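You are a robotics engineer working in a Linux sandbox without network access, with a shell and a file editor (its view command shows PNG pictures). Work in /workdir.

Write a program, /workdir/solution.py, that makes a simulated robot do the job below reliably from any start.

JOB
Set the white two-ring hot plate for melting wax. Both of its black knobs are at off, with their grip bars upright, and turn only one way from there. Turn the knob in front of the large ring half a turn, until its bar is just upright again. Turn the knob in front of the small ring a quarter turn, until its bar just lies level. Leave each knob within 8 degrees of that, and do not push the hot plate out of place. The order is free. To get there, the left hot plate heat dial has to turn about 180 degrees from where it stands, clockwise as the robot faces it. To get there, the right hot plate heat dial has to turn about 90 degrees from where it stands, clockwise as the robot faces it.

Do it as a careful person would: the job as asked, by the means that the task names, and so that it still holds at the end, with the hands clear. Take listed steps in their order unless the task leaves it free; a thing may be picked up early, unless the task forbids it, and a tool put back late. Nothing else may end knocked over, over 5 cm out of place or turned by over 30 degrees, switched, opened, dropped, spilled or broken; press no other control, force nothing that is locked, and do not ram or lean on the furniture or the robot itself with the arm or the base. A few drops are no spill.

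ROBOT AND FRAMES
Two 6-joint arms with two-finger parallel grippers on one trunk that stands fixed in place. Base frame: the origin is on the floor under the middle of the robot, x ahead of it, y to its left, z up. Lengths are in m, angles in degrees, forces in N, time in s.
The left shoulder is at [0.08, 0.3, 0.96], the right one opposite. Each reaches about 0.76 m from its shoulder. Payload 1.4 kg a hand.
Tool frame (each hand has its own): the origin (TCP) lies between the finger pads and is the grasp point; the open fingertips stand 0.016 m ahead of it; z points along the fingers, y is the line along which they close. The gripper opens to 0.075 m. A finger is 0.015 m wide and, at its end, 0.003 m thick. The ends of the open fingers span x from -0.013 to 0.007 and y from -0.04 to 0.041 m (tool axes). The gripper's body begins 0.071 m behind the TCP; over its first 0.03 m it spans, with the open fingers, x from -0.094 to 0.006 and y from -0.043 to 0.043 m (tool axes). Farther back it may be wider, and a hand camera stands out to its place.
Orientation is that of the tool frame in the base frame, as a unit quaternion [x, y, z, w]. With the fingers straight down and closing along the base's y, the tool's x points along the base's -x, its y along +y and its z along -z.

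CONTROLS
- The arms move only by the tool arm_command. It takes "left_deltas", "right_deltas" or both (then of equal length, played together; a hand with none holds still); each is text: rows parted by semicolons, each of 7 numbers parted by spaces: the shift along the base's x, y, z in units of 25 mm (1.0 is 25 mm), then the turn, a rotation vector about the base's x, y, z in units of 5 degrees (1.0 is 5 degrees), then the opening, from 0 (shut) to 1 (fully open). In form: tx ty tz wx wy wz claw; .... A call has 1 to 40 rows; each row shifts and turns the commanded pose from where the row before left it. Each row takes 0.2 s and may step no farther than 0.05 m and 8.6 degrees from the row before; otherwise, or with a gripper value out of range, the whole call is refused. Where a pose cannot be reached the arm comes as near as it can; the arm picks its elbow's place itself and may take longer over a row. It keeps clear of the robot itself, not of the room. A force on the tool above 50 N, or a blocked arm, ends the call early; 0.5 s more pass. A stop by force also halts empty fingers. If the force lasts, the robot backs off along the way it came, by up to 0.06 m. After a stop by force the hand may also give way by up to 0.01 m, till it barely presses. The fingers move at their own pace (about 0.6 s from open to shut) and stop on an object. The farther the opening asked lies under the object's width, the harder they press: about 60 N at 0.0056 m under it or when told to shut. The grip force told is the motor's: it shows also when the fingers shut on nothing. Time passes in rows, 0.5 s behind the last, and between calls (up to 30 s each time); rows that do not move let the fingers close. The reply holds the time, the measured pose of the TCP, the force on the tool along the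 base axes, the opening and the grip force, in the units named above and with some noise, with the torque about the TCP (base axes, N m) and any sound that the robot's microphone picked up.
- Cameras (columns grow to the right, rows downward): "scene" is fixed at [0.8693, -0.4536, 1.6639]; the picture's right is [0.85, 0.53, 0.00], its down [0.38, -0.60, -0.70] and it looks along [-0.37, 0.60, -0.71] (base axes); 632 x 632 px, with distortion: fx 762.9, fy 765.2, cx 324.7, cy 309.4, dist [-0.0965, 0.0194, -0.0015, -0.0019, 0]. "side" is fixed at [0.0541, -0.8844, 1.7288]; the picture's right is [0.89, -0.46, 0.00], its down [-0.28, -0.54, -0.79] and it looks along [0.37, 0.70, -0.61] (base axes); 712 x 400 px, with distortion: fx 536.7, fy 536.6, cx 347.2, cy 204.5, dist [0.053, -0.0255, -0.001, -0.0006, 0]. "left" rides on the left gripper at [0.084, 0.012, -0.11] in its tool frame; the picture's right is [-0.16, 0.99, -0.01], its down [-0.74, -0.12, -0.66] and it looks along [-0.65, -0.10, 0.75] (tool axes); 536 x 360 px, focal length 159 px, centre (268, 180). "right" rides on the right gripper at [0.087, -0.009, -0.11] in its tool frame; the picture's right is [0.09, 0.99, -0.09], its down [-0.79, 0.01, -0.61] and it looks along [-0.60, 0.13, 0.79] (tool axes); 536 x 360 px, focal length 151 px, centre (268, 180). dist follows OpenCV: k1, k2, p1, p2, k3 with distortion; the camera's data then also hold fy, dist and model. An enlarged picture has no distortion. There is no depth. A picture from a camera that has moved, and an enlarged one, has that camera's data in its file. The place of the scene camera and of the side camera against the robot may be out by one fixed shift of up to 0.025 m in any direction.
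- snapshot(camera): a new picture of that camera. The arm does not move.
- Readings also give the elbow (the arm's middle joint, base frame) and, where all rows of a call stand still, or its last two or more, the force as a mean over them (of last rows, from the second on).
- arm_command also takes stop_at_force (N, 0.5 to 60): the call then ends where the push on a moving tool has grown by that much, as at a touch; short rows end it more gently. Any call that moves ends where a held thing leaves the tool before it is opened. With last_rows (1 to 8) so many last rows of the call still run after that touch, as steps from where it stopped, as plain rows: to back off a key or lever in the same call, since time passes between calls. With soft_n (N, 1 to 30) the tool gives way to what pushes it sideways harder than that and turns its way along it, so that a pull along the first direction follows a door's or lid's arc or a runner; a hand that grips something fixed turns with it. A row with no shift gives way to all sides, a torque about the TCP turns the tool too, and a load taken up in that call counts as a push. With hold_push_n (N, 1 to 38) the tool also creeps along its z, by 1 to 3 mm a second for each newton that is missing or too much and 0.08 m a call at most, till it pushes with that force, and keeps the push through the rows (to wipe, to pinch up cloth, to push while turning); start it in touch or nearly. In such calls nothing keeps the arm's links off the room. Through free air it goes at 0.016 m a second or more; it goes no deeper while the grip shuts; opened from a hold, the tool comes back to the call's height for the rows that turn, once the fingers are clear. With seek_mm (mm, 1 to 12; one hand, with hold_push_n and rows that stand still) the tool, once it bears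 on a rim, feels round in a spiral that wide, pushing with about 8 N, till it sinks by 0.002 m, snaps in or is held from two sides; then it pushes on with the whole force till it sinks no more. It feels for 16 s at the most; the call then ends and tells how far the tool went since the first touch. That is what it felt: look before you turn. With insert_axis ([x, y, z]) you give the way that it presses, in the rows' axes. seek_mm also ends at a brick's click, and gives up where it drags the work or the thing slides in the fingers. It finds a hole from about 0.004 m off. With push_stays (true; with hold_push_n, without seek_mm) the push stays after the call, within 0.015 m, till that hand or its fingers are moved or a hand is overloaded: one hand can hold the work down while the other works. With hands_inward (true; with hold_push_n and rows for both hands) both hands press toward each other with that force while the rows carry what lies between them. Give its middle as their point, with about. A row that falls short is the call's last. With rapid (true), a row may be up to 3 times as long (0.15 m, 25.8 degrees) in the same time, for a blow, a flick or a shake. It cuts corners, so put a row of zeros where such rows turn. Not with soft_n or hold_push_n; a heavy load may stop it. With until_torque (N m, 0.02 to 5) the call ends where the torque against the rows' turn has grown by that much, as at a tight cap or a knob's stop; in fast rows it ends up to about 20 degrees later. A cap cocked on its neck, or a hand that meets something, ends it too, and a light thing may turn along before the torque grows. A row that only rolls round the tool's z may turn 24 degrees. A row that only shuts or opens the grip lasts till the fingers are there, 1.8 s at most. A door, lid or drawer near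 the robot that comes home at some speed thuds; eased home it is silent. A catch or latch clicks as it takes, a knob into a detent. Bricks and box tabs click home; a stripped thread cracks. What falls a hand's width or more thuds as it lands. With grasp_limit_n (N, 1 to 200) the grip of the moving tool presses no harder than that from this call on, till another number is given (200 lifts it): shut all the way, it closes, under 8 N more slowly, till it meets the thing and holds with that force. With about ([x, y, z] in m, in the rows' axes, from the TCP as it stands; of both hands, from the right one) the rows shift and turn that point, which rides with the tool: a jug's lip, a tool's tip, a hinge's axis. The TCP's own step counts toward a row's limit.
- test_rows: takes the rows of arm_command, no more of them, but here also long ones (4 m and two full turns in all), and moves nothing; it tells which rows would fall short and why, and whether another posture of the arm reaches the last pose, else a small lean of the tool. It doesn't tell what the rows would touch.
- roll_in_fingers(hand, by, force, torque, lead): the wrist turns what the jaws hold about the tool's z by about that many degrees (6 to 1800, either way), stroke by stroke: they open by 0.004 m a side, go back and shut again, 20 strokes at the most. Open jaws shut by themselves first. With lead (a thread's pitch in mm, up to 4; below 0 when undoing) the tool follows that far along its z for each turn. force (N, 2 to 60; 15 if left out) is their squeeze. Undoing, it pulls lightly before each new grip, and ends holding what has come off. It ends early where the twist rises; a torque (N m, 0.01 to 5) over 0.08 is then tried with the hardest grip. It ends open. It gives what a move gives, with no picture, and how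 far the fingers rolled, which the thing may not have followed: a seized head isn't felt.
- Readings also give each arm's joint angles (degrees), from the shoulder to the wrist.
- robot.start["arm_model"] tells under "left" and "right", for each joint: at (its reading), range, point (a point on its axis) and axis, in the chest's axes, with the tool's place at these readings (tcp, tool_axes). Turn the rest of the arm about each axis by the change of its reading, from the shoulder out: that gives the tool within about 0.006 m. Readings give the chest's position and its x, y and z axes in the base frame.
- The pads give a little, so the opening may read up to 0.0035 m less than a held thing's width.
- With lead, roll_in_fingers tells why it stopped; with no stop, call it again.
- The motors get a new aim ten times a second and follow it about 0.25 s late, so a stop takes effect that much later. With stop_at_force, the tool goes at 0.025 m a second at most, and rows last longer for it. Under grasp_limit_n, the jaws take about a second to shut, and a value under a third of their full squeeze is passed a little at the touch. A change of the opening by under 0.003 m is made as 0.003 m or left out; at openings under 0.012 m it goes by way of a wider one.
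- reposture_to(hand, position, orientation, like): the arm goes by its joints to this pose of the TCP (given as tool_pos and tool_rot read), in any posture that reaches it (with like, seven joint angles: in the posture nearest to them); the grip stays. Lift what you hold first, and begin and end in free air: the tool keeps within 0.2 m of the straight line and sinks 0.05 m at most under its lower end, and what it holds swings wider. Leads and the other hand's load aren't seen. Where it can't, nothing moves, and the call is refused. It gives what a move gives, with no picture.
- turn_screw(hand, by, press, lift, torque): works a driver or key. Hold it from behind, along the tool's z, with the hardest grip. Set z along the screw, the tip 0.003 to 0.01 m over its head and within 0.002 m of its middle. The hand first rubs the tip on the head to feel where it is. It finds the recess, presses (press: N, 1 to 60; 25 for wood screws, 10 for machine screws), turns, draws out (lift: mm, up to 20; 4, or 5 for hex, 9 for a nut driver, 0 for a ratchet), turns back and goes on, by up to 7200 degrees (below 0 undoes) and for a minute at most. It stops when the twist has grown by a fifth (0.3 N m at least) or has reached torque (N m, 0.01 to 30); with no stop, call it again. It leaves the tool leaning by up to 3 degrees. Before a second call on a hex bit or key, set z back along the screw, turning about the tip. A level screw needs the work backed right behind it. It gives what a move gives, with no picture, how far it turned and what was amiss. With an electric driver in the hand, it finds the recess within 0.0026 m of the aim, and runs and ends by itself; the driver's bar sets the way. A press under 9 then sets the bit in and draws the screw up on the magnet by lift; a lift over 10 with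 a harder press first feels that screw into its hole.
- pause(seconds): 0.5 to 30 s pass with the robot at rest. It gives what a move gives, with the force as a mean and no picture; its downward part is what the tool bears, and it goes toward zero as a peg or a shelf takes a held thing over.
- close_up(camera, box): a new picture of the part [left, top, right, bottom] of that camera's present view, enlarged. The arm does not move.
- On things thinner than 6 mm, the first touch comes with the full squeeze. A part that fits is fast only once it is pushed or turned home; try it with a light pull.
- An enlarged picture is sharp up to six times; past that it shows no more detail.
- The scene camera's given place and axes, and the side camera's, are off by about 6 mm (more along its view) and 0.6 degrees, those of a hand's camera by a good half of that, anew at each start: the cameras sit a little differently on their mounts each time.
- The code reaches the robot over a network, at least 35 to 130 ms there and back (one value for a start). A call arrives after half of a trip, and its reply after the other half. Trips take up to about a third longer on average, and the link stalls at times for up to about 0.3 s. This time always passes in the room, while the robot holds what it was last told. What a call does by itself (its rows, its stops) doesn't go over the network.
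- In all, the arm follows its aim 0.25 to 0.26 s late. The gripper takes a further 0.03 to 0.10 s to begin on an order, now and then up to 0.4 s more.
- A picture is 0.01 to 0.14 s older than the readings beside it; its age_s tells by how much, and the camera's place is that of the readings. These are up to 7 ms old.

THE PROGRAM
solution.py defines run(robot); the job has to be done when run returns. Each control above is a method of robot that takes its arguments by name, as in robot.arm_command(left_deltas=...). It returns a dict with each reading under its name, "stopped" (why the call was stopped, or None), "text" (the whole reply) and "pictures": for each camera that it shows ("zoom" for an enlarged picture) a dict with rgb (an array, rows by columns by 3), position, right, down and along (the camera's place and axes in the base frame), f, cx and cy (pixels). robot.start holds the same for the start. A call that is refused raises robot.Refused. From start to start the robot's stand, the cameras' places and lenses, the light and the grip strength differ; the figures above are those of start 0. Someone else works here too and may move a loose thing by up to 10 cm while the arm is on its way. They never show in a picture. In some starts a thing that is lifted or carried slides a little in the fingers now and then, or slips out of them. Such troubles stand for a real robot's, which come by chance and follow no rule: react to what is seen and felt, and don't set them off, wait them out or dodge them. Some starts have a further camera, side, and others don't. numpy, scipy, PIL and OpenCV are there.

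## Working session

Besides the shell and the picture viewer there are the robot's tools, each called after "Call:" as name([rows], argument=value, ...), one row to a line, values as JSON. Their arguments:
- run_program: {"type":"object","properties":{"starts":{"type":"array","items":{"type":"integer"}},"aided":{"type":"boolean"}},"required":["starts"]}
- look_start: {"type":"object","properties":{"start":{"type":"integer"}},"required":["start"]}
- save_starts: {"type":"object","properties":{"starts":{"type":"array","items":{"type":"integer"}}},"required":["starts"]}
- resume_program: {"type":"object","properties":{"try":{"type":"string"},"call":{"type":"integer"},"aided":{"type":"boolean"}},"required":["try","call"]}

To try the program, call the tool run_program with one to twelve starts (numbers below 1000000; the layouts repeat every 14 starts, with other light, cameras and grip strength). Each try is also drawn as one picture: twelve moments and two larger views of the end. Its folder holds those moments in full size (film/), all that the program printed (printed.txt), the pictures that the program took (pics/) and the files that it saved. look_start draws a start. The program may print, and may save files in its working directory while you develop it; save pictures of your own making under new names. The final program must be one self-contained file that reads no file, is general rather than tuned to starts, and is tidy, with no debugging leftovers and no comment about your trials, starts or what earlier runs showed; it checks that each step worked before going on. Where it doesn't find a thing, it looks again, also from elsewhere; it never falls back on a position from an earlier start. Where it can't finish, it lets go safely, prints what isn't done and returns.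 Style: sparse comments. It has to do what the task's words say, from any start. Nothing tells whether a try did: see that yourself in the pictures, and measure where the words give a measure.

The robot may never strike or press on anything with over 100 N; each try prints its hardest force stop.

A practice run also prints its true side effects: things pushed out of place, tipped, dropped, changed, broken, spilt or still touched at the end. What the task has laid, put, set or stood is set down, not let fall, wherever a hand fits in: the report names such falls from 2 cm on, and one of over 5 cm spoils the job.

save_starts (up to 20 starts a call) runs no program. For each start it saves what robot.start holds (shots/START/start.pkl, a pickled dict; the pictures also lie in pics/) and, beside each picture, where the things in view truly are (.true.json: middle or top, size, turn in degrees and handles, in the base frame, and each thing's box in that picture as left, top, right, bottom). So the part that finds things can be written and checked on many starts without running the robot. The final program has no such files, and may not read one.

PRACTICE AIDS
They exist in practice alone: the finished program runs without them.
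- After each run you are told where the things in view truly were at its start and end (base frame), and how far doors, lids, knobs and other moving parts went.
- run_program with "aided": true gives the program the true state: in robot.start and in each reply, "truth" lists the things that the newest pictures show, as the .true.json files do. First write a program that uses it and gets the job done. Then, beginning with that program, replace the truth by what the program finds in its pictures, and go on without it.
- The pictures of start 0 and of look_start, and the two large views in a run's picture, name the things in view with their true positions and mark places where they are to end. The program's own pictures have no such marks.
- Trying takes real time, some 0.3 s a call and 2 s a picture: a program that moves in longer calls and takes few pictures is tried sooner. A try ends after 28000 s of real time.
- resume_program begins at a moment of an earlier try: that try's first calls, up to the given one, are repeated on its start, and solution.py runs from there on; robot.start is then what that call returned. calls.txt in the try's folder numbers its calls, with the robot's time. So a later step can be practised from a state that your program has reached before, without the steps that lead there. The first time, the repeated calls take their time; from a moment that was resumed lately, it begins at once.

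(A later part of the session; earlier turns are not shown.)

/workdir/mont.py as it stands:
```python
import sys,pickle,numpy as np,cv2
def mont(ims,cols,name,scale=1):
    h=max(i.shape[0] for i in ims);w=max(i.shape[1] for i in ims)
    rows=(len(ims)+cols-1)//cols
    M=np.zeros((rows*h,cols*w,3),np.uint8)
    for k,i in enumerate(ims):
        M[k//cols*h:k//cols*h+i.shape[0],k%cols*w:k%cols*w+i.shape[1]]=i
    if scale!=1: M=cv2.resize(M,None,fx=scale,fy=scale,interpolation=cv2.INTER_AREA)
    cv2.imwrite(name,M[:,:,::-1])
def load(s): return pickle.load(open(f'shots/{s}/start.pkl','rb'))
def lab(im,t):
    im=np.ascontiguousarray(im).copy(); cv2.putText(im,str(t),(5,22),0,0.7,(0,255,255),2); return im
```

View /workdir/v/m1.png

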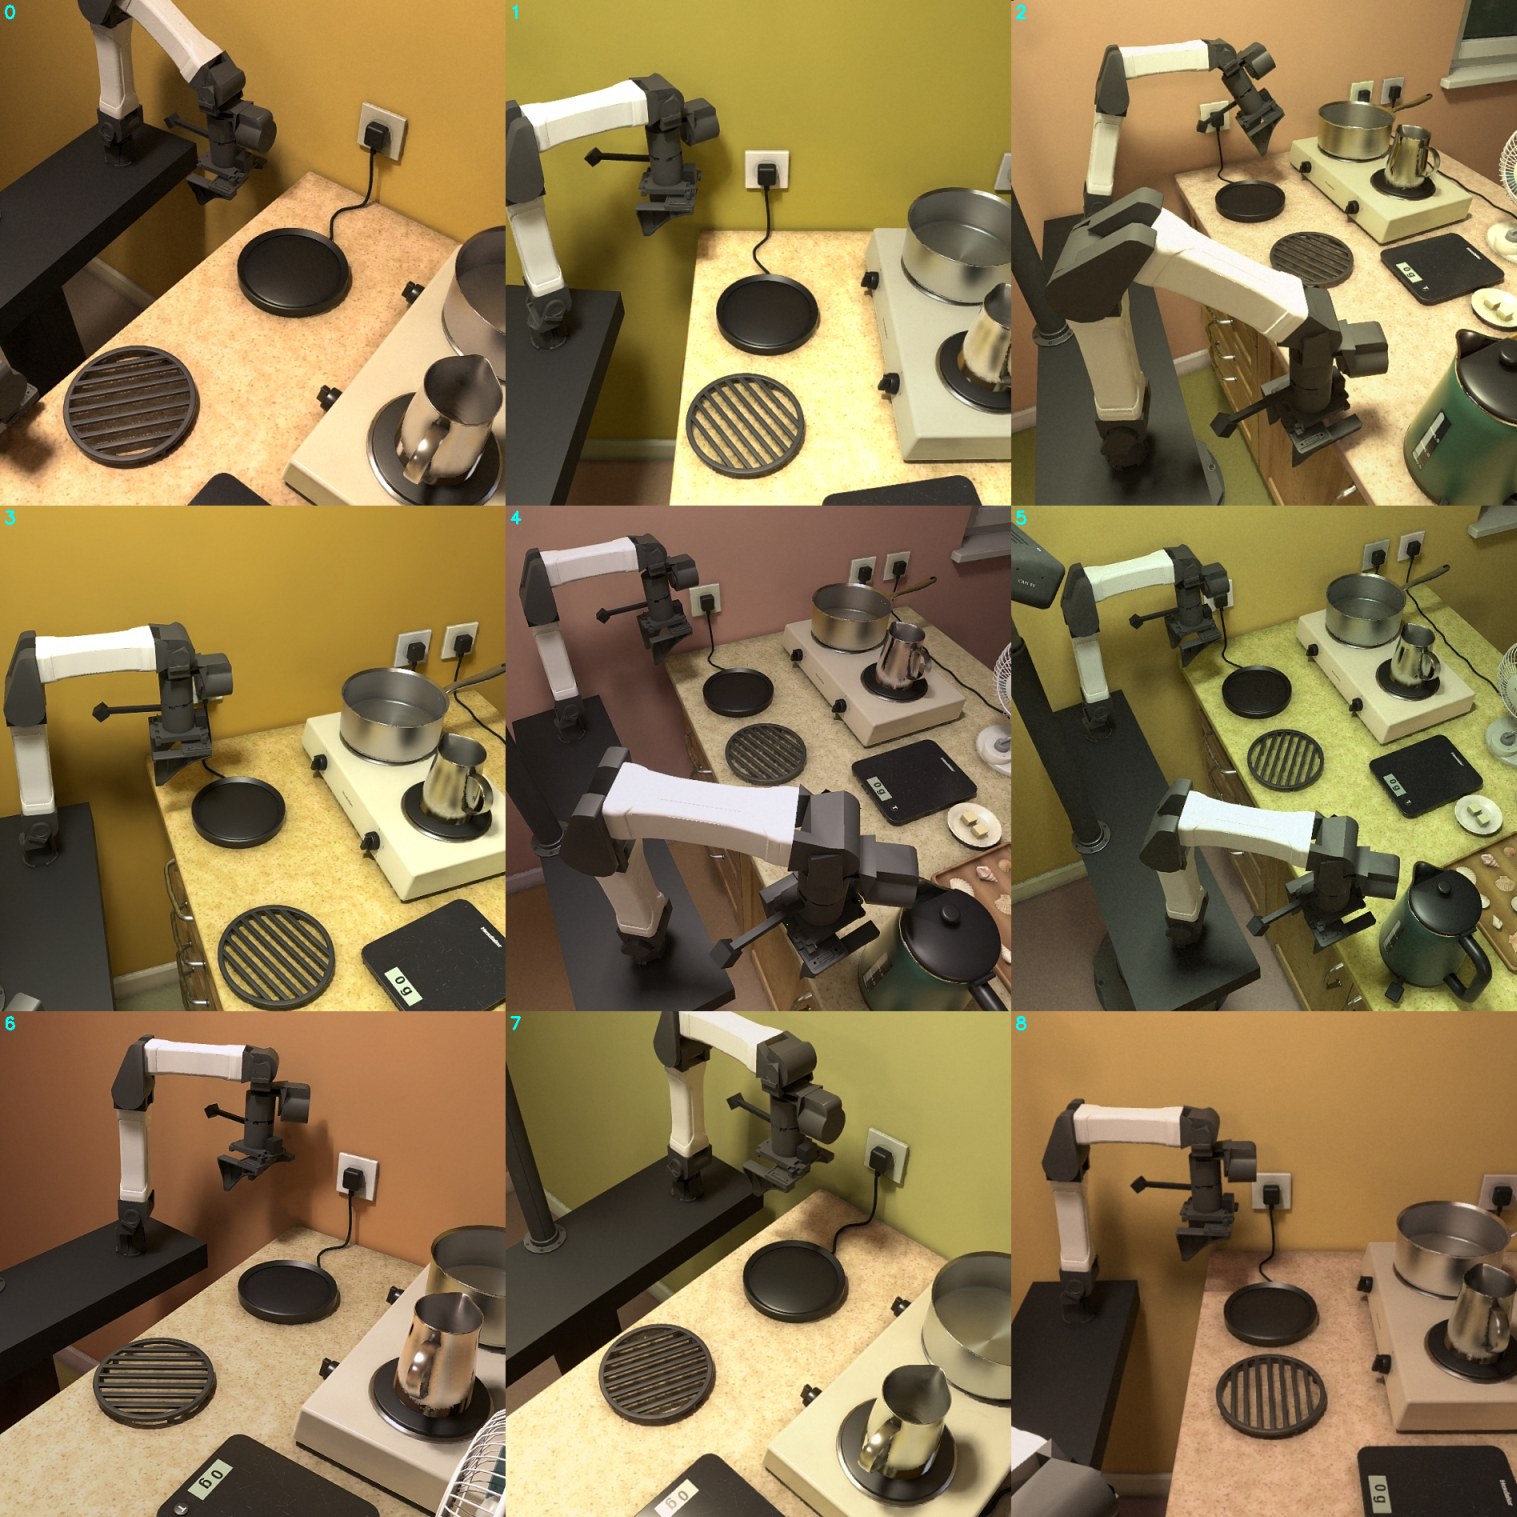

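View /workdir/v/m2.png

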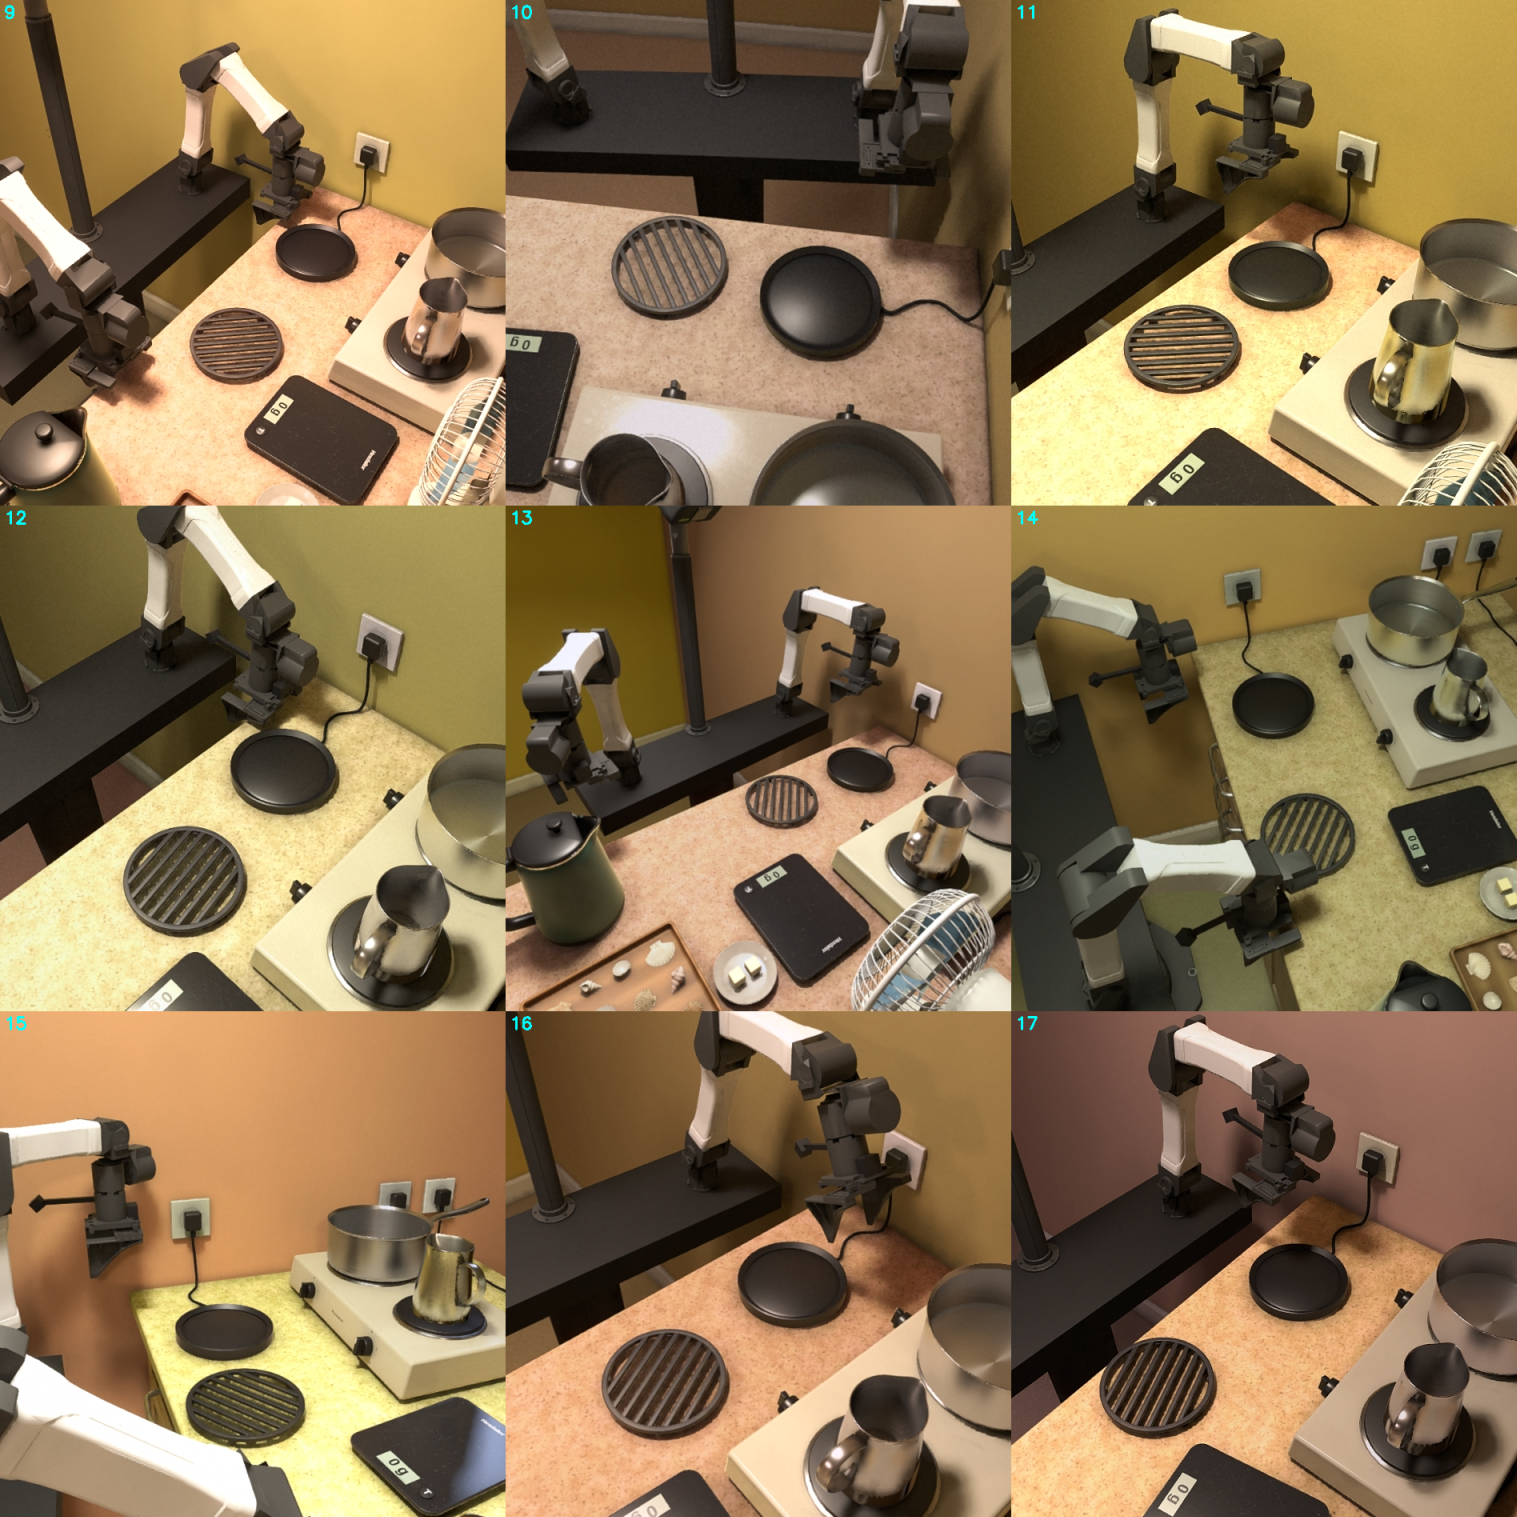

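```bash
cd /workdir; python3 -c "
from mont import *
import json
for s in range(20):
    T=json.load(open(f'shots/{s}/pics/000_scene.true.json'))['things']
    d=load(s)
    print(s, d['left_tool_pos'],d['right_tool_pos'],d['chest position'])
    for t in T:
        if 'dial' in t['name']: print('   ',t['name'][:5],t['centre'],t['axis'],t['pivot'],t['now'],t['shut_open'])
        elif 'size' in t: print('        ',t['name'],t['centre'],t['size'],t['foot_top_z'])
mont([lab(load(s)['pictures']['side']['rgb'],s) for s in range(0,12)],3,'v/m3.png',0.8)
"
```

```text
0 [0.3026, 0.2998, 0.887] [0.3063, -0.2999, 0.8844] [0.0, -0.0002, 0.9601]
    left  [0.756, 0.195, 0.955] [-0.98, 0.1, 0.18] [0.766, 0.194, 0.953] 210.0 [210.0, 0.0]
    right [0.732, -0.033, 0.955] [-0.98, 0.1, 0.18] [0.742, -0.034, 0.953] 210.0 [210.0, 0.0]
         trivet [0.499, -0.165, 0.92] [0.18, 0.18, 0.018] [0.911, 0.929]
         kettle base [0.563, 0.163, 0.923] [0.179, 0.179, 0.023] [0.911, 0.934]
         kettle base plug [0.588, 0.402, 1.061] [0.036, 0.04, 0.043] [1.041, 1.081]
         kettle [0.481, -0.612, 1.009] [0.219, 0.156, 0.196] [0.911, 1.107]
         cockle shell [0.649, -0.576, 0.923] [0.03, 0.027, 0.013] [0.914, 0.931]
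1 [0.2378, 0.4611, 1.0342] [0.3064, -0.2991, 0.8844] [-0.0001, 0.0001, 0.9599]
    left  [0.649, 0.398, 0.961] [-0.98, -0.08, 0.18] [0.66, 0.399, 0.959] 210.0 [210.0, 0.0]
    right [0.667, 0.168, 0.961] [-0.98, -0.08, 0.18] [0.677, 0.169, 0.959] 210.0 [210.0, 0.0]
         kettle base plug [0.447, 0.571, 1.068] [0.036, 0.04, 0.043] [1.048, 1.088]
         kettle [0.525, -0.446, 1.016] [0.219, 0.156, 0.196] [0.918, 1.114]
         kettle base [0.465, 0.331, 0.929] [0.179, 0.179, 0.023] [0.918, 0.941]
         cockle shell [0.679, -0.381, 0.929] [0.031, 0.027, 0.013] [0.921, 0.938]
         whelk shell [0.683, -0.428, 0.931] [0.034, 0.016, 0.016] [0.923, 0.939]
         trivet [0.448, 0.102, 0.927] [0.18, 0.18, 0.018] [0.918, 0.936]
         scallop shell [0.703, -0.478, 0.927] [0.052, 0.043, 0.009] [0.923, 0.932]
         whelk shell [0.745, -0.313, 0.933] [0.043, 0.021, 0.021] [0.923, 0.944]
         kitchen scale [0.687, -0.07, 0.927] [0.17, 0.22, 0.018] [0.918, 0.936]
2 [0.4956, 0.2985, 1.0354] [0.2892, -0.3771, 0.8844] [-0.0, 0.0002, 0.9602]
    left  [0.635, 0.296, 0.951] [-0.98, -0.07, 0.18] [0.646, 0.297, 0.949] 210.0 [210.0, 0.0]
    right [0.651, 0.066, 0.951] [-0.98, -0.07, 0.18] [0.661, 0.067, 0.949] 210.0 [210.0, 0.0]
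         kettle base [0.451, 0.232, 0.919] [0.179, 0.179, 0.023] [0.908, 0.931]
         kettle base plug [0.435, 0.471, 1.058] [0.036, 0.04, 0.043] [1.038, 1.078]
         kettle [0.503, -0.546, 1.006] [0.219, 0.156, 0.196] [0.908, 1.103]
         melting pan [0.864, 0.311, 1.049] [0.365, 0.21, 0.113] [0.993, 1.106]
         hot plate [0.784, 0.191, 0.95] [0.46, 0.271, 0.085] [0.908, 0.993]
         trivet [0.496, -0.038, 0.917] [0.18, 0.18, 0.018] [0.908, 0.926]
         wax pouring pitcher [0.798, 0.056, 1.056] [0.144, 0.099, 0.126] [0.993, 1.119]
3 [0.3061, 0.2981, 1.0333] [0.238, -0.4641, 1.0348] [0.0001, -0.0, 0.9601]
    left  [0.632, 0.309, 0.96] [-0.98, -0.04, 0.18] [0.643, 0.309, 0.958] 210.0 [210.0, 0.0]
    right [0.642, 0.079, 0.96] [-0.98, -0.04, 0.18] [0.653, 0.079, 0.958] 210.0 [210.0, 0.0]
         kettle base [0.446, 0.249, 0.928] [0.179, 0.179, 0.023] [0.917, 0.94]
         kettle base plug [0.436, 0.489, 1.067] [0.036, 0.04, 0.043] [1.047, 1.087]
         kettle [0.48, -0.53, 1.015] [0.219, 0.156, 0.196] [0.917, 1.113]
         trivet [0.422, -0.074, 0.926] [0.18, 0.18, 0.018] [0.917, 0.935]
         cockle shell [0.636, -0.472, 0.928] [0.033, 0.029, 0.012] [0.92, 0.936]
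         whelk shell [0.639, -0.518, 0.93] [0.036, 0.017, 0.017] [0.922, 0.939]
         scallop shell [0.641, -0.409, 0.926] [0.051, 0.043, 0.009] [0.922, 0.931]
         scallop shell [0.656, -0.57, 0.926] [0.047, 0.039, 0.009] [0.922, 0.93]
4 [0.3052, 0.2979, 1.0335] [0.2371, -0.4601, 1.0334] [-0.0001, -0.0, 0.96]
    left  [0.671, 0.209, 0.956] [-0.98, 0.11, 0.18] [0.682, 0.208, 0.955] 210.0 [210.0, 0.0]
    right [0.646, -0.02, 0.956] [-0.98, 0.11, 0.18] [0.657, -0.021, 0.955] 210.0 [210.0, 0.0]
         kettle [0.394, -0.597, 1.011] [0.219, 0.156, 0.196] [0.913, 1.109]
         kettle base plug [0.505, 0.416, 1.063] [0.036, 0.04, 0.043] [1.043, 1.083]
         kettle base [0.478, 0.178, 0.925] [0.179, 0.179, 0.023] [0.913, 0.936]
         scallop shell [0.577, -0.495, 0.923] [0.049, 0.041, 0.01] [0.918, 0.928]
         whelk shell [0.557, -0.612, 0.926] [0.035, 0.017, 0.017] [0.918, 0.935]
         trivet [0.436, -0.044, 0.922] [0.18, 0.18, 0.018] [0.913, 0.931]
         whelk shell [0.635, -0.498, 0.929] [0.047, 0.023, 0.022] [0.918, 0.94]
         scallop shell [0.628, -0.555, 0.922] [0.043, 0.036, 0.008] [0.918, 0.926]
         wooden shell tray [0.621, -0.59, 0.922] [0.267, 0.188, 0.018] [0.913, 0.931]
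5 [0.3055, 0.2991, 1.0329] [0.2377, -0.4608, 1.0332] [-0.0002, 0.0002, 0.9602]
    left  [0.658, 0.24, 0.949] [-0.98, 0.03, 0.18] [0.668, 0.24, 0.947] 210.0 [210.0, 0.0]
    right [0.65, 0.01, 0.949] [-0.98, 0.03, 0.18] [0.66, 0.01, 0.947] 210.0 [210.0, 0.0]
         kettle base plug [0.476, 0.435, 1.056] [0.036, 0.04, 0.043] [1.036, 1.076]
         kettle base [0.467, 0.195, 0.917] [0.179, 0.179, 0.023] [0.906, 0.929]
         kettle [0.44, -0.584, 1.004] [0.219, 0.156, 0.196] [0.906, 1.102]
         trivet [0.427, -0.04, 0.915] [0.18, 0.18, 0.018] [0.906, 0.924]
         cockle shell [0.599, -0.538, 0.917] [0.031, 0.027, 0.011] [0.909, 0.924]
         scallop shell [0.609, -0.477, 0.916] [0.048, 0.04, 0.01] [0.911, 0.921]
         whelk shell [0.598, -0.584, 0.919] [0.034, 0.017, 0.016] [0.911, 0.927]
         scallop shell [0.612, -0.636, 0.916] [0.045, 0.038, 0.01] [0.911, 0.921]
6 [0.2375, 0.4637, 1.0344] [0.3056, -0.2997, 0.8841] [-0.0, -0.0001, 0.9599]
    left  [0.653, 0.402, 0.95] [-0.98, -0.09, 0.18] [0.663, 0.403, 0.948] 210.0 [210.0, 0.0]
    right [0.674, 0.173, 0.95] [-0.98, -0.09, 0.18] [0.685, 0.174, 0.948] 210.0 [210.0, 0.0]
         kettle base plug [0.448, 0.572, 1.057] [0.036, 0.04, 0.043] [1.037, 1.077]
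         kettle base [0.47, 0.333, 0.918] [0.179, 0.179, 0.023] [0.907, 0.93]
         kettle [0.543, -0.443, 1.005] [0.219, 0.156, 0.196] [0.907, 1.103]
         trivet [0.465, 0.016, 0.916] [0.18, 0.18, 0.018] [0.907, 0.925]
         scallop shell [0.697, -0.306, 0.916] [0.055, 0.046, 0.009] [0.912, 0.921]
         cockle shell [0.695, -0.374, 0.917] [0.034, 0.03, 0.011] [0.91, 0.925]
         whelk shell [0.701, -0.426, 0.921] [0.037, 0.018, 0.018] [0.912, 0.929]
7 [0.3053, 0.3, 1.0328] [0.236, -0.4622, 1.034] [-0.0002, 0.0001, 0.9601]
    left  [0.617, 0.28, 0.945] [-0.98, 0.0, 0.18] [0.627, 0.28, 0.944] 210.0 [210.0, 0.0]
    right [0.617, 0.05, 0.945] [-0.98, 0.0, 0.18] [0.628, 0.05, 0.944] 210.0 [210.0, 0.0]
         kettle base [0.428, 0.228, 0.914] [0.179, 0.179, 0.023] [0.902, 0.925]
         kettle base plug [0.428, 0.468, 1.052] [0.036, 0.04, 0.043] [1.032, 1.072]
         kettle [0.43, -0.551, 1.0] [0.219, 0.156, 0.196] [0.902, 1.098]
         scallop shell [0.597, -0.429, 0.912] [0.055, 0.046, 0.01] [0.907, 0.916]
         trivet [0.4, -0.066, 0.911] [0.18, 0.18, 0.018] [0.902, 0.92]
         whelk shell [0.659, -0.426, 0.918] [0.047, 0.023, 0.022] [0.907, 0.929]
         scallop shell [0.658, -0.483, 0.911] [0.045, 0.038, 0.008] [0.907, 0.915]
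         wooden shell tray [0.655, -0.52, 0.911] [0.267, 0.202, 0.017] [0.902, 0.919]
8 [0.3055, 0.3003, 1.0333] [0.2366, -0.4633, 1.0347] [-0.0002, 0.0001, 0.96]
    left  [0.653, 0.25, 0.962] [-0.98, 0.04, 0.18] [0.664, 0.25, 0.96] 210.0 [210.0, 0.0]
    right [0.643, 0.021, 0.962] [-0.98, 0.04, 0.18] [0.654, 0.02, 0.96] 210.0 [210.0, 0.0]
         kettle base [0.463, 0.207, 0.93] [0.179, 0.179, 0.023] [0.918, 0.941]
         kettle base plug [0.473, 0.446, 1.068] [0.036, 0.04, 0.043] [1.048, 1.088]
         kettle [0.429, -0.572, 1.016] [0.219, 0.156, 0.196] [0.918, 1.114]
         trivet [0.456, -0.008, 0.927] [0.18, 0.18, 0.018] [0.918, 0.936]
         cockle shell [0.588, -0.525, 0.929] [0.03, 0.026, 0.012] [0.921, 0.937]
         scallop shell [0.6, -0.459, 0.928] [0.055, 0.046, 0.01] [0.923, 0.933]
         whelk shell [0.587, -0.576, 0.931] [0.033, 0.016, 0.016] [0.923, 0.939]
         scallop shell [0.6, -0.633, 0.928] [0.046, 0.038, 0.009] [0.923, 0.932]
         whelk shell [0.663, -0.459, 0.933] [0.041, 0.02, 0.02] [0.923, 0.943]
         scallop shell [0.66, -0.515, 0.927] [0.041, 0.034, 0.008] [0.923, 0.931]
9 [0.3064, 0.2981, 0.8861] [0.3029, -0.3004, 0.8849] [-0.0001, -0.0001, 0.96]
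    left  [0.687, 0.247, 0.947] [-0.98, 0.02, 0.18] [0.698, 0.247, 0.945] 210.0 [210.0, 0.0]
    right [0.683, 0.017, 0.947] [-0.98, 0.02, 0.18] [0.694, 0.017, 0.945] 210.0 [210.0, 0.0]
         kettle base [0.498, 0.198, 0.915] [0.179, 0.179, 0.023] [0.904, 0.927]
         trivet [0.503, -0.122, 0.913] [0.18, 0.18, 0.018] [0.904, 0.922]
         kettle base plug [0.502, 0.438, 1.054] [0.036, 0.04, 0.043] [1.034, 1.074]
         kettle [0.484, -0.581, 1.002] [0.219, 0.156, 0.196] [0.904, 1.1]
         scallop shell [0.653, -0.461, 0.914] [0.05, 0.042, 0.009] [0.909, 0.918]
         cockle shell [0.643, -0.531, 0.915] [0.03, 0.026, 0.013] [0.907, 0.924]
         whelk shell [0.716, -0.46, 0.92] [0.044, 0.021, 0.021] [0.909, 0.93]
10 [0.3059, 0.2991, 1.0334] [0.2364, -0.4625, 1.0345] [-0.0001, -0.0001, 0.96]
    left  [0.699, 0.23, 0.959] [-0.98, 0.09, 0.18] [0.709, 0.229, 0.957] 210.0 [210.0, 0.0]
    right [0.679, 0.001, 0.959] [-0.98, 0.09, 0.18] [0.689, 0.0, 0.957] 210.0 [210.0, 0.0]
         kettle [0.438, -0.582, 1.013] [0.219, 0.156, 0.196] [0.915, 1.111]
         kettle base [0.507, 0.194, 0.927] [0.179, 0.179, 0.023] [0.915, 0.938]
         kettle base plug [0.528, 0.434, 1.065] [0.036, 0.04, 0.043] [1.045, 1.085]
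         trivet [0.455, -0.04, 0.924] [0.18, 0.18, 0.018] [0.915, 0.933]
         cockle shell [0.601, -0.542, 0.926] [0.034, 0.03, 0.011] [0.918, 0.933]
         scallop shell [0.615, -0.477, 0.925] [0.053, 0.044, 0.009] [0.92, 0.929]
11 [0.3053, 0.2999, 1.0332] [0.2383, -0.461, 1.0344] [-0.0001, 0.0, 0.96]
    left  [0.644, 0.262, 0.954] [-0.98, 0.05, 0.18] [0.654, 0.261, 0.952] 210.0 [210.0, 0.0]
    right [0.632, 0.032, 0.954] [-0.98, 0.05, 0.18] [0.643, 0.032, 0.952] 210.0 [210.0, 0.0]
         kettle base [0.453, 0.219, 0.922] [0.179, 0.179, 0.023] [0.911, 0.934]
         kettle [0.414, -0.559, 1.009] [0.219, 0.156, 0.196] [0.911, 1.107]
         kettle base plug [0.465, 0.459, 1.061] [0.036, 0.04, 0.043] [1.041, 1.081]
         cockle shell [0.577, -0.516, 0.922] [0.029, 0.026, 0.013] [0.914, 0.931]
         trivet [0.43, -0.021, 0.92] [0.18, 0.18, 0.018] [0.911, 0.929]
         scallop shell [0.588, -0.45, 0.921] [0.052, 0.044, 0.01] [0.916, 0.926]
         whelk shell [0.575, -0.563, 0.924] [0.034, 0.017, 0.016] [0.916, 0.932]
         whelk shell [0.649, -0.45, 0.926] [0.042, 0.02, 0.02] [0.916, 0.936]
         cockle shell [0.633, -0.562, 0.924] [0.043, 0.038, 0.016] [0.913, 0.934]
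12 [0.3081, 0.302, 0.8858] [0.2926, -0.3779, 0.8846] [0.0, 0.0, 0.96]
    left  [0.682, 0.25, 0.951] [-0.98, 0.02, 0.18] [0.693, 0.249, 0.949] 210.0 [210.0, 0.0]
    right [0.678, 0.02, 0.951] [-0.98, 0.02, 0.18] [0.688, 0.02, 0.949] 210.0 [210.0, 0.0]
         kettle base [0.493, 0.201, 0.919] [0.179, 0.179, 0.023] [0.907, 0.93]
         kettle [0.478, -0.578, 1.005] [0.219, 0.156, 0.196] [0.907, 1.103]
         kettle base plug [0.497, 0.441, 1.057] [0.036, 0.04, 0.043] [1.037, 1.077]
         scallop shell [0.648, -0.459, 0.917] [0.056, 0.047, 0.009] [0.912, 0.921]
         cockle shell [0.638, -0.527, 0.918] [0.029, 0.026, 0.011] [0.91, 0.925]
         trivet [0.523, -0.062, 0.916] [0.18, 0.18, 0.018] [0.907, 0.925]
         whelk shell [0.71, -0.458, 0.922] [0.042, 0.02, 0.02] [0.912, 0.932]
         wooden shell tray [0.703, -0.551, 0.916] [0.267, 0.2, 0.017] [0.907, 0.924]
13 [0.308, 0.3028, 1.0333] [0.237, -0.4633, 1.0347] [-0.0001, -0.0001, 0.9601]
    left  [0.682, 0.227, 0.945] [-0.98, 0.08, 0.18] [0.692, 0.226, 0.943] 210.0 [210.0, 0.0]
    right [0.663, -0.002, 0.945] [-0.98, 0.08, 0.18] [0.674, -0.003, 0.943] 210.0 [210.0, 0.0]
         kettle [0.427, -0.586, 1.0] [0.219, 0.156, 0.196] [0.902, 1.097]
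         kettle base plug [0.509, 0.43, 1.052] [0.036, 0.04, 0.043] [1.032, 1.072]
         kettle base [0.49, 0.19, 0.913] [0.179, 0.179, 0.023] [0.902, 0.925]
         cockle shell [0.59, -0.546, 0.912] [0.029, 0.026, 0.012] [0.904, 0.92]
         scallop shell [0.604, -0.481, 0.911] [0.053, 0.044, 0.009] [0.907, 0.916]
         whelk shell [0.587, -0.596, 0.915] [0.034, 0.017, 0.016] [0.907, 0.923]
         trivet [0.444, -0.059, 0.911] [0.18, 0.18, 0.018] [0.902, 0.92]
         scallop shell [0.598, -0.652, 0.911] [0.052, 0.044, 0.009] [0.907, 0.916]
         whelk shell [0.665, -0.484, 0.917] [0.042, 0.02, 0.02] [0.907, 0.927]
14 [0.3032, 0.2983, 0.8872] [0.3065, -0.3017, 0.8846] [0.0, -0.0, 0.96]
    left  [0.756, 0.195, 0.955] [-0.98, 0.1, 0.18] [0.766, 0.194, 0.953] 210.0 [210.0, 0.0]
    right [0.732, -0.033, 0.955] [-0.98, 0.1, 0.18] [0.742, -0.034, 0.953] 210.0 [210.0, 0.0]
         trivet [0.499, -0.165, 0.92] [0.18, 0.18, 0.018] [0.911, 0.929]
         kettle base [0.563, 0.163, 0.923] [0.179, 0.179, 0.023] [0.911, 0.934]
         kettle base plug [0.588, 0.402, 1.061] [0.036, 0.04, 0.043] [1.041, 1.081]
         kettle [0.481, -0.612, 1.009] [0.219, 0.156, 0.196] [0.911, 1.107]
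         scallop shell [0.663, -0.513, 0.921] [0.049, 0.041, 0.009] [0.916, 0.925]
         cockle shell [0.649, -0.576, 0.923] [0.03, 0.027, 0.013] [0.914, 0.931]
15 [0.2365, 0.4629, 1.0342] [0.3067, -0.3022, 0.8845] [0.0001, -0.0002, 0.96]
    left  [0.649, 0.398, 0.961] [-0.98, -0.08, 0.18] [0.66, 0.399, 0.959] 210.0 [210.0, 0.0]
    right [0.667, 0.168, 0.961] [-0.98, -0.08, 0.18] [0.677, 0.169, 0.959] 210.0 [210.0, 0.0]
         kettle base plug [0.447, 0.571, 1.068] [0.036, 0.04, 0.043] [1.048, 1.088]
         kettle [0.525, -0.446, 1.016] [0.219, 0.156, 0.196] [0.918, 1.114]
         kettle base [0.465, 0.331, 0.929] [0.179, 0.179, 0.023] [0.918, 0.941]
         trivet [0.448, 0.102, 0.927] [0.18, 0.18, 0.018] [0.918, 0.936]
         whelk shell [0.745, -0.313, 0.933] [0.043, 0.021, 0.021] [0.923, 0.944]
         kitchen scale [0.687, -0.07, 0.927] [0.17, 0.22, 0.018] [0.918, 0.936]
16 [0.4955, 0.3023, 1.0361] [0.2891, -0.3766, 0.8845] [0.0001, 0.0, 0.9599]
    left  [0.635, 0.296, 0.951] [-0.98, -0.07, 0.18] [0.646, 0.297, 0.949] 210.0 [210.0, 0.0]
    right [0.651, 0.066, 0.951] [-0.98, -0.07, 0.18] [0.661, 0.067, 0.949] 210.0 [210.0, 0.0]
         kettle base [0.451, 0.232, 0.919] [0.179, 0.179, 0.023] [0.908, 0.931]
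         kettle base plug [0.435, 0.471, 1.058] [0.036, 0.04, 0.043] [1.038, 1.078]
         kettle [0.503, -0.546, 1.006] [0.219, 0.156, 0.196] [0.908, 1.103]
         melting pan [0.864, 0.311, 1.049] [0.365, 0.21, 0.113] [0.993, 1.106]
         hot plate [0.784, 0.191, 0.95] [0.46, 0.271, 0.085] [0.908, 0.993]
         trivet [0.496, -0.038, 0.917] [0.18, 0.18, 0.018] [0.908, 0.926]
         scallop shell [0.662, -0.418, 0.917] [0.051, 0.043, 0.009] [0.913, 0.922]
         wax pouring pitcher [0.798, 0.056, 1.056] [0.144, 0.099, 0.126] [0.993, 1.119]
         cockle shell [0.659, -0.484, 0.918] [0.03, 0.026, 0.011] [0.911, 0.926]
         whelk shell [0.663, -0.531, 0.921] [0.035, 0.017, 0.017] [0.913, 0.93]
17 [0.306, 0.2988, 1.0332] [0.2382, -0.4642, 1.0351] [0.0003, -0.0, 0.96]
    left  [0.632, 0.309, 0.96] [-0.98, -0.04, 0.18] [0.643, 0.309, 0.958] 210.0 [210.0, 0.0]
    right [0.642, 0.079, 0.96] [-0.98, -0.04, 0.18] [0.653, 0.079, 0.958] 210.0 [210.0, 0.0]
         kettle base [0.446, 0.249, 0.928] [0.179, 0.179, 0.023] [0.917, 0.94]
         kettle base plug [0.436, 0.489, 1.067] [0.036, 0.04, 0.043] [1.047, 1.087]
         kettle [0.48, -0.53, 1.015] [0.219, 0.156, 0.196] [0.917, 1.113]
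         trivet [0.422, -0.074, 0.926] [0.18, 0.18, 0.018] [0.917, 0.935]
         cockle shell [0.636, -0.472, 0.928] [0.033, 0.029, 0.012] [0.92, 0.936]
         whelk shell [0.639, -0.518, 0.93] [0.036, 0.017, 0.017] [0.922, 0.939]
         scallop shell [0.641, -0.409, 0.926] [0.051, 0.043, 0.009] [0.922, 0.931]
         scallop shell [0.656, -0.57, 0.926] [0.047, 0.039, 0.009] [0.922, 0.93]
18 [0.3052, 0.2996, 1.0329] [0.2372, -0.4603, 1.0334] [-0.0003, 0.0, 0.9599]
    left  [0.671, 0.209, 0.956] [-0.98, 0.11, 0.18] [0.682, 0.208, 0.955] 210.0 [210.0, 0.0]
    right [0.646, -0.02, 0.956] [-0.98, 0.11, 0.18] [0.657, -0.021, 0.955] 210.0 [210.0, 0.0]
         kettle [0.394, -0.597, 1.011] [0.219, 0.156, 0.196] [0.913, 1.109]
         kettle base plug [0.505, 0.416, 1.063] [0.036, 0.04, 0.043] [1.043, 1.083]
         kettle base [0.478, 0.178, 0.925] [0.179, 0.179, 0.023] [0.913, 0.936]
         cockle shell [0.562, -0.561, 0.924] [0.033, 0.029, 0.011] [0.916, 0.931]
         scallop shell [0.577, -0.495, 0.923] [0.049, 0.041, 0.01] [0.918, 0.928]
         whelk shell [0.557, -0.612, 0.926] [0.035, 0.017, 0.017] [0.918, 0.935]
         trivet [0.436, -0.044, 0.922] [0.18, 0.18, 0.018] [0.913, 0.931]
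         scallop shell [0.565, -0.671, 0.923] [0.046, 0.039, 0.009] [0.918, 0.927]
         whelk shell [0.635, -0.498, 0.929] [0.047, 0.023, 0.022] [0.918, 0.94]
19 [0.3055, 0.3016, 1.033] [0.2368, -0.4621, 1.0342] [0.0001, -0.0, 0.9599]
    left  [0.658, 0.24, 0.949] [-0.98, 0.03, 0.18] [0.668, 0.24, 0.947] 210.0 [210.0, 0.0]
    right [0.65, 0.01, 0.949] [-0.98, 0.03, 0.18] [0.66, 0.01, 0.947] 210.0 [210.0, 0.0]
         kettle base plug [0.476, 0.435, 1.056] [0.036, 0.04, 0.043] [1.036, 1.076]
         kettle base [0.467, 0.195, 0.917] [0.179, 0.179, 0.023] [0.906, 0.929]
         kettle [0.44, -0.584, 1.004] [0.219, 0.156, 0.196] [0.906, 1.102]
         trivet [0.427, -0.04, 0.915] [0.18, 0.18, 0.018] [0.906, 0.924]
         scallop shell [0.609, -0.477, 0.916] [0.048, 0.04, 0.01] [0.911, 0.921]
         scallop shell [0.612, -0.636, 0.916] [0.045, 0.038, 0.01] [0.911, 0.921]
```

```bash
cd /workdir; cat > solution.py <<'E'
import numpy as np, cv2, pickle
def proj(p,X):
    d=np.array(X)-p['position']; c=np.array([d@p['right'],d@p['down'],d@p['along']])
    K=np.array([[p['f'],0,p['cx']],[0,p.get('fy',p['f']),p['cy']],[0,0,1]])
    return cv2.projectPoints(c[None],np.zeros(3),np.zeros(3),K,np.array(p.get('dist',np.zeros(5)),float))[0].ravel()
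def run(robot):
    s=robot.start
    print(s.keys())
    print(s['truth'])
    T=s['truth']
    if isinstance(T,dict): T=T.get('things',T)
    for cam in ('scene','side'):
        if cam not in s['pictures']: continue
        for t in T:
            if 'dial' in t['name']:
                u,v=proj(s['pictures'][cam],t['centre'])
                r=robot.close_up(camera=cam,box=[int(u-30),int(v-30),int(u+30),int(v+30)])
                print({k:(v if k!='rgb' else v.shape) for k,v in r['pictures']['zoom'].items()})
        u,v=proj(s['pictures'][cam],np.array(s['left_tool_pos'])+[0.02,0,0.08])
        r=robot.close_up(camera=cam,box=[int(u-90),max(0,int(v-90)),int(u+90),int(v+90)])
    print(r['text'], r.keys())
E
```

```text
(no output)
```

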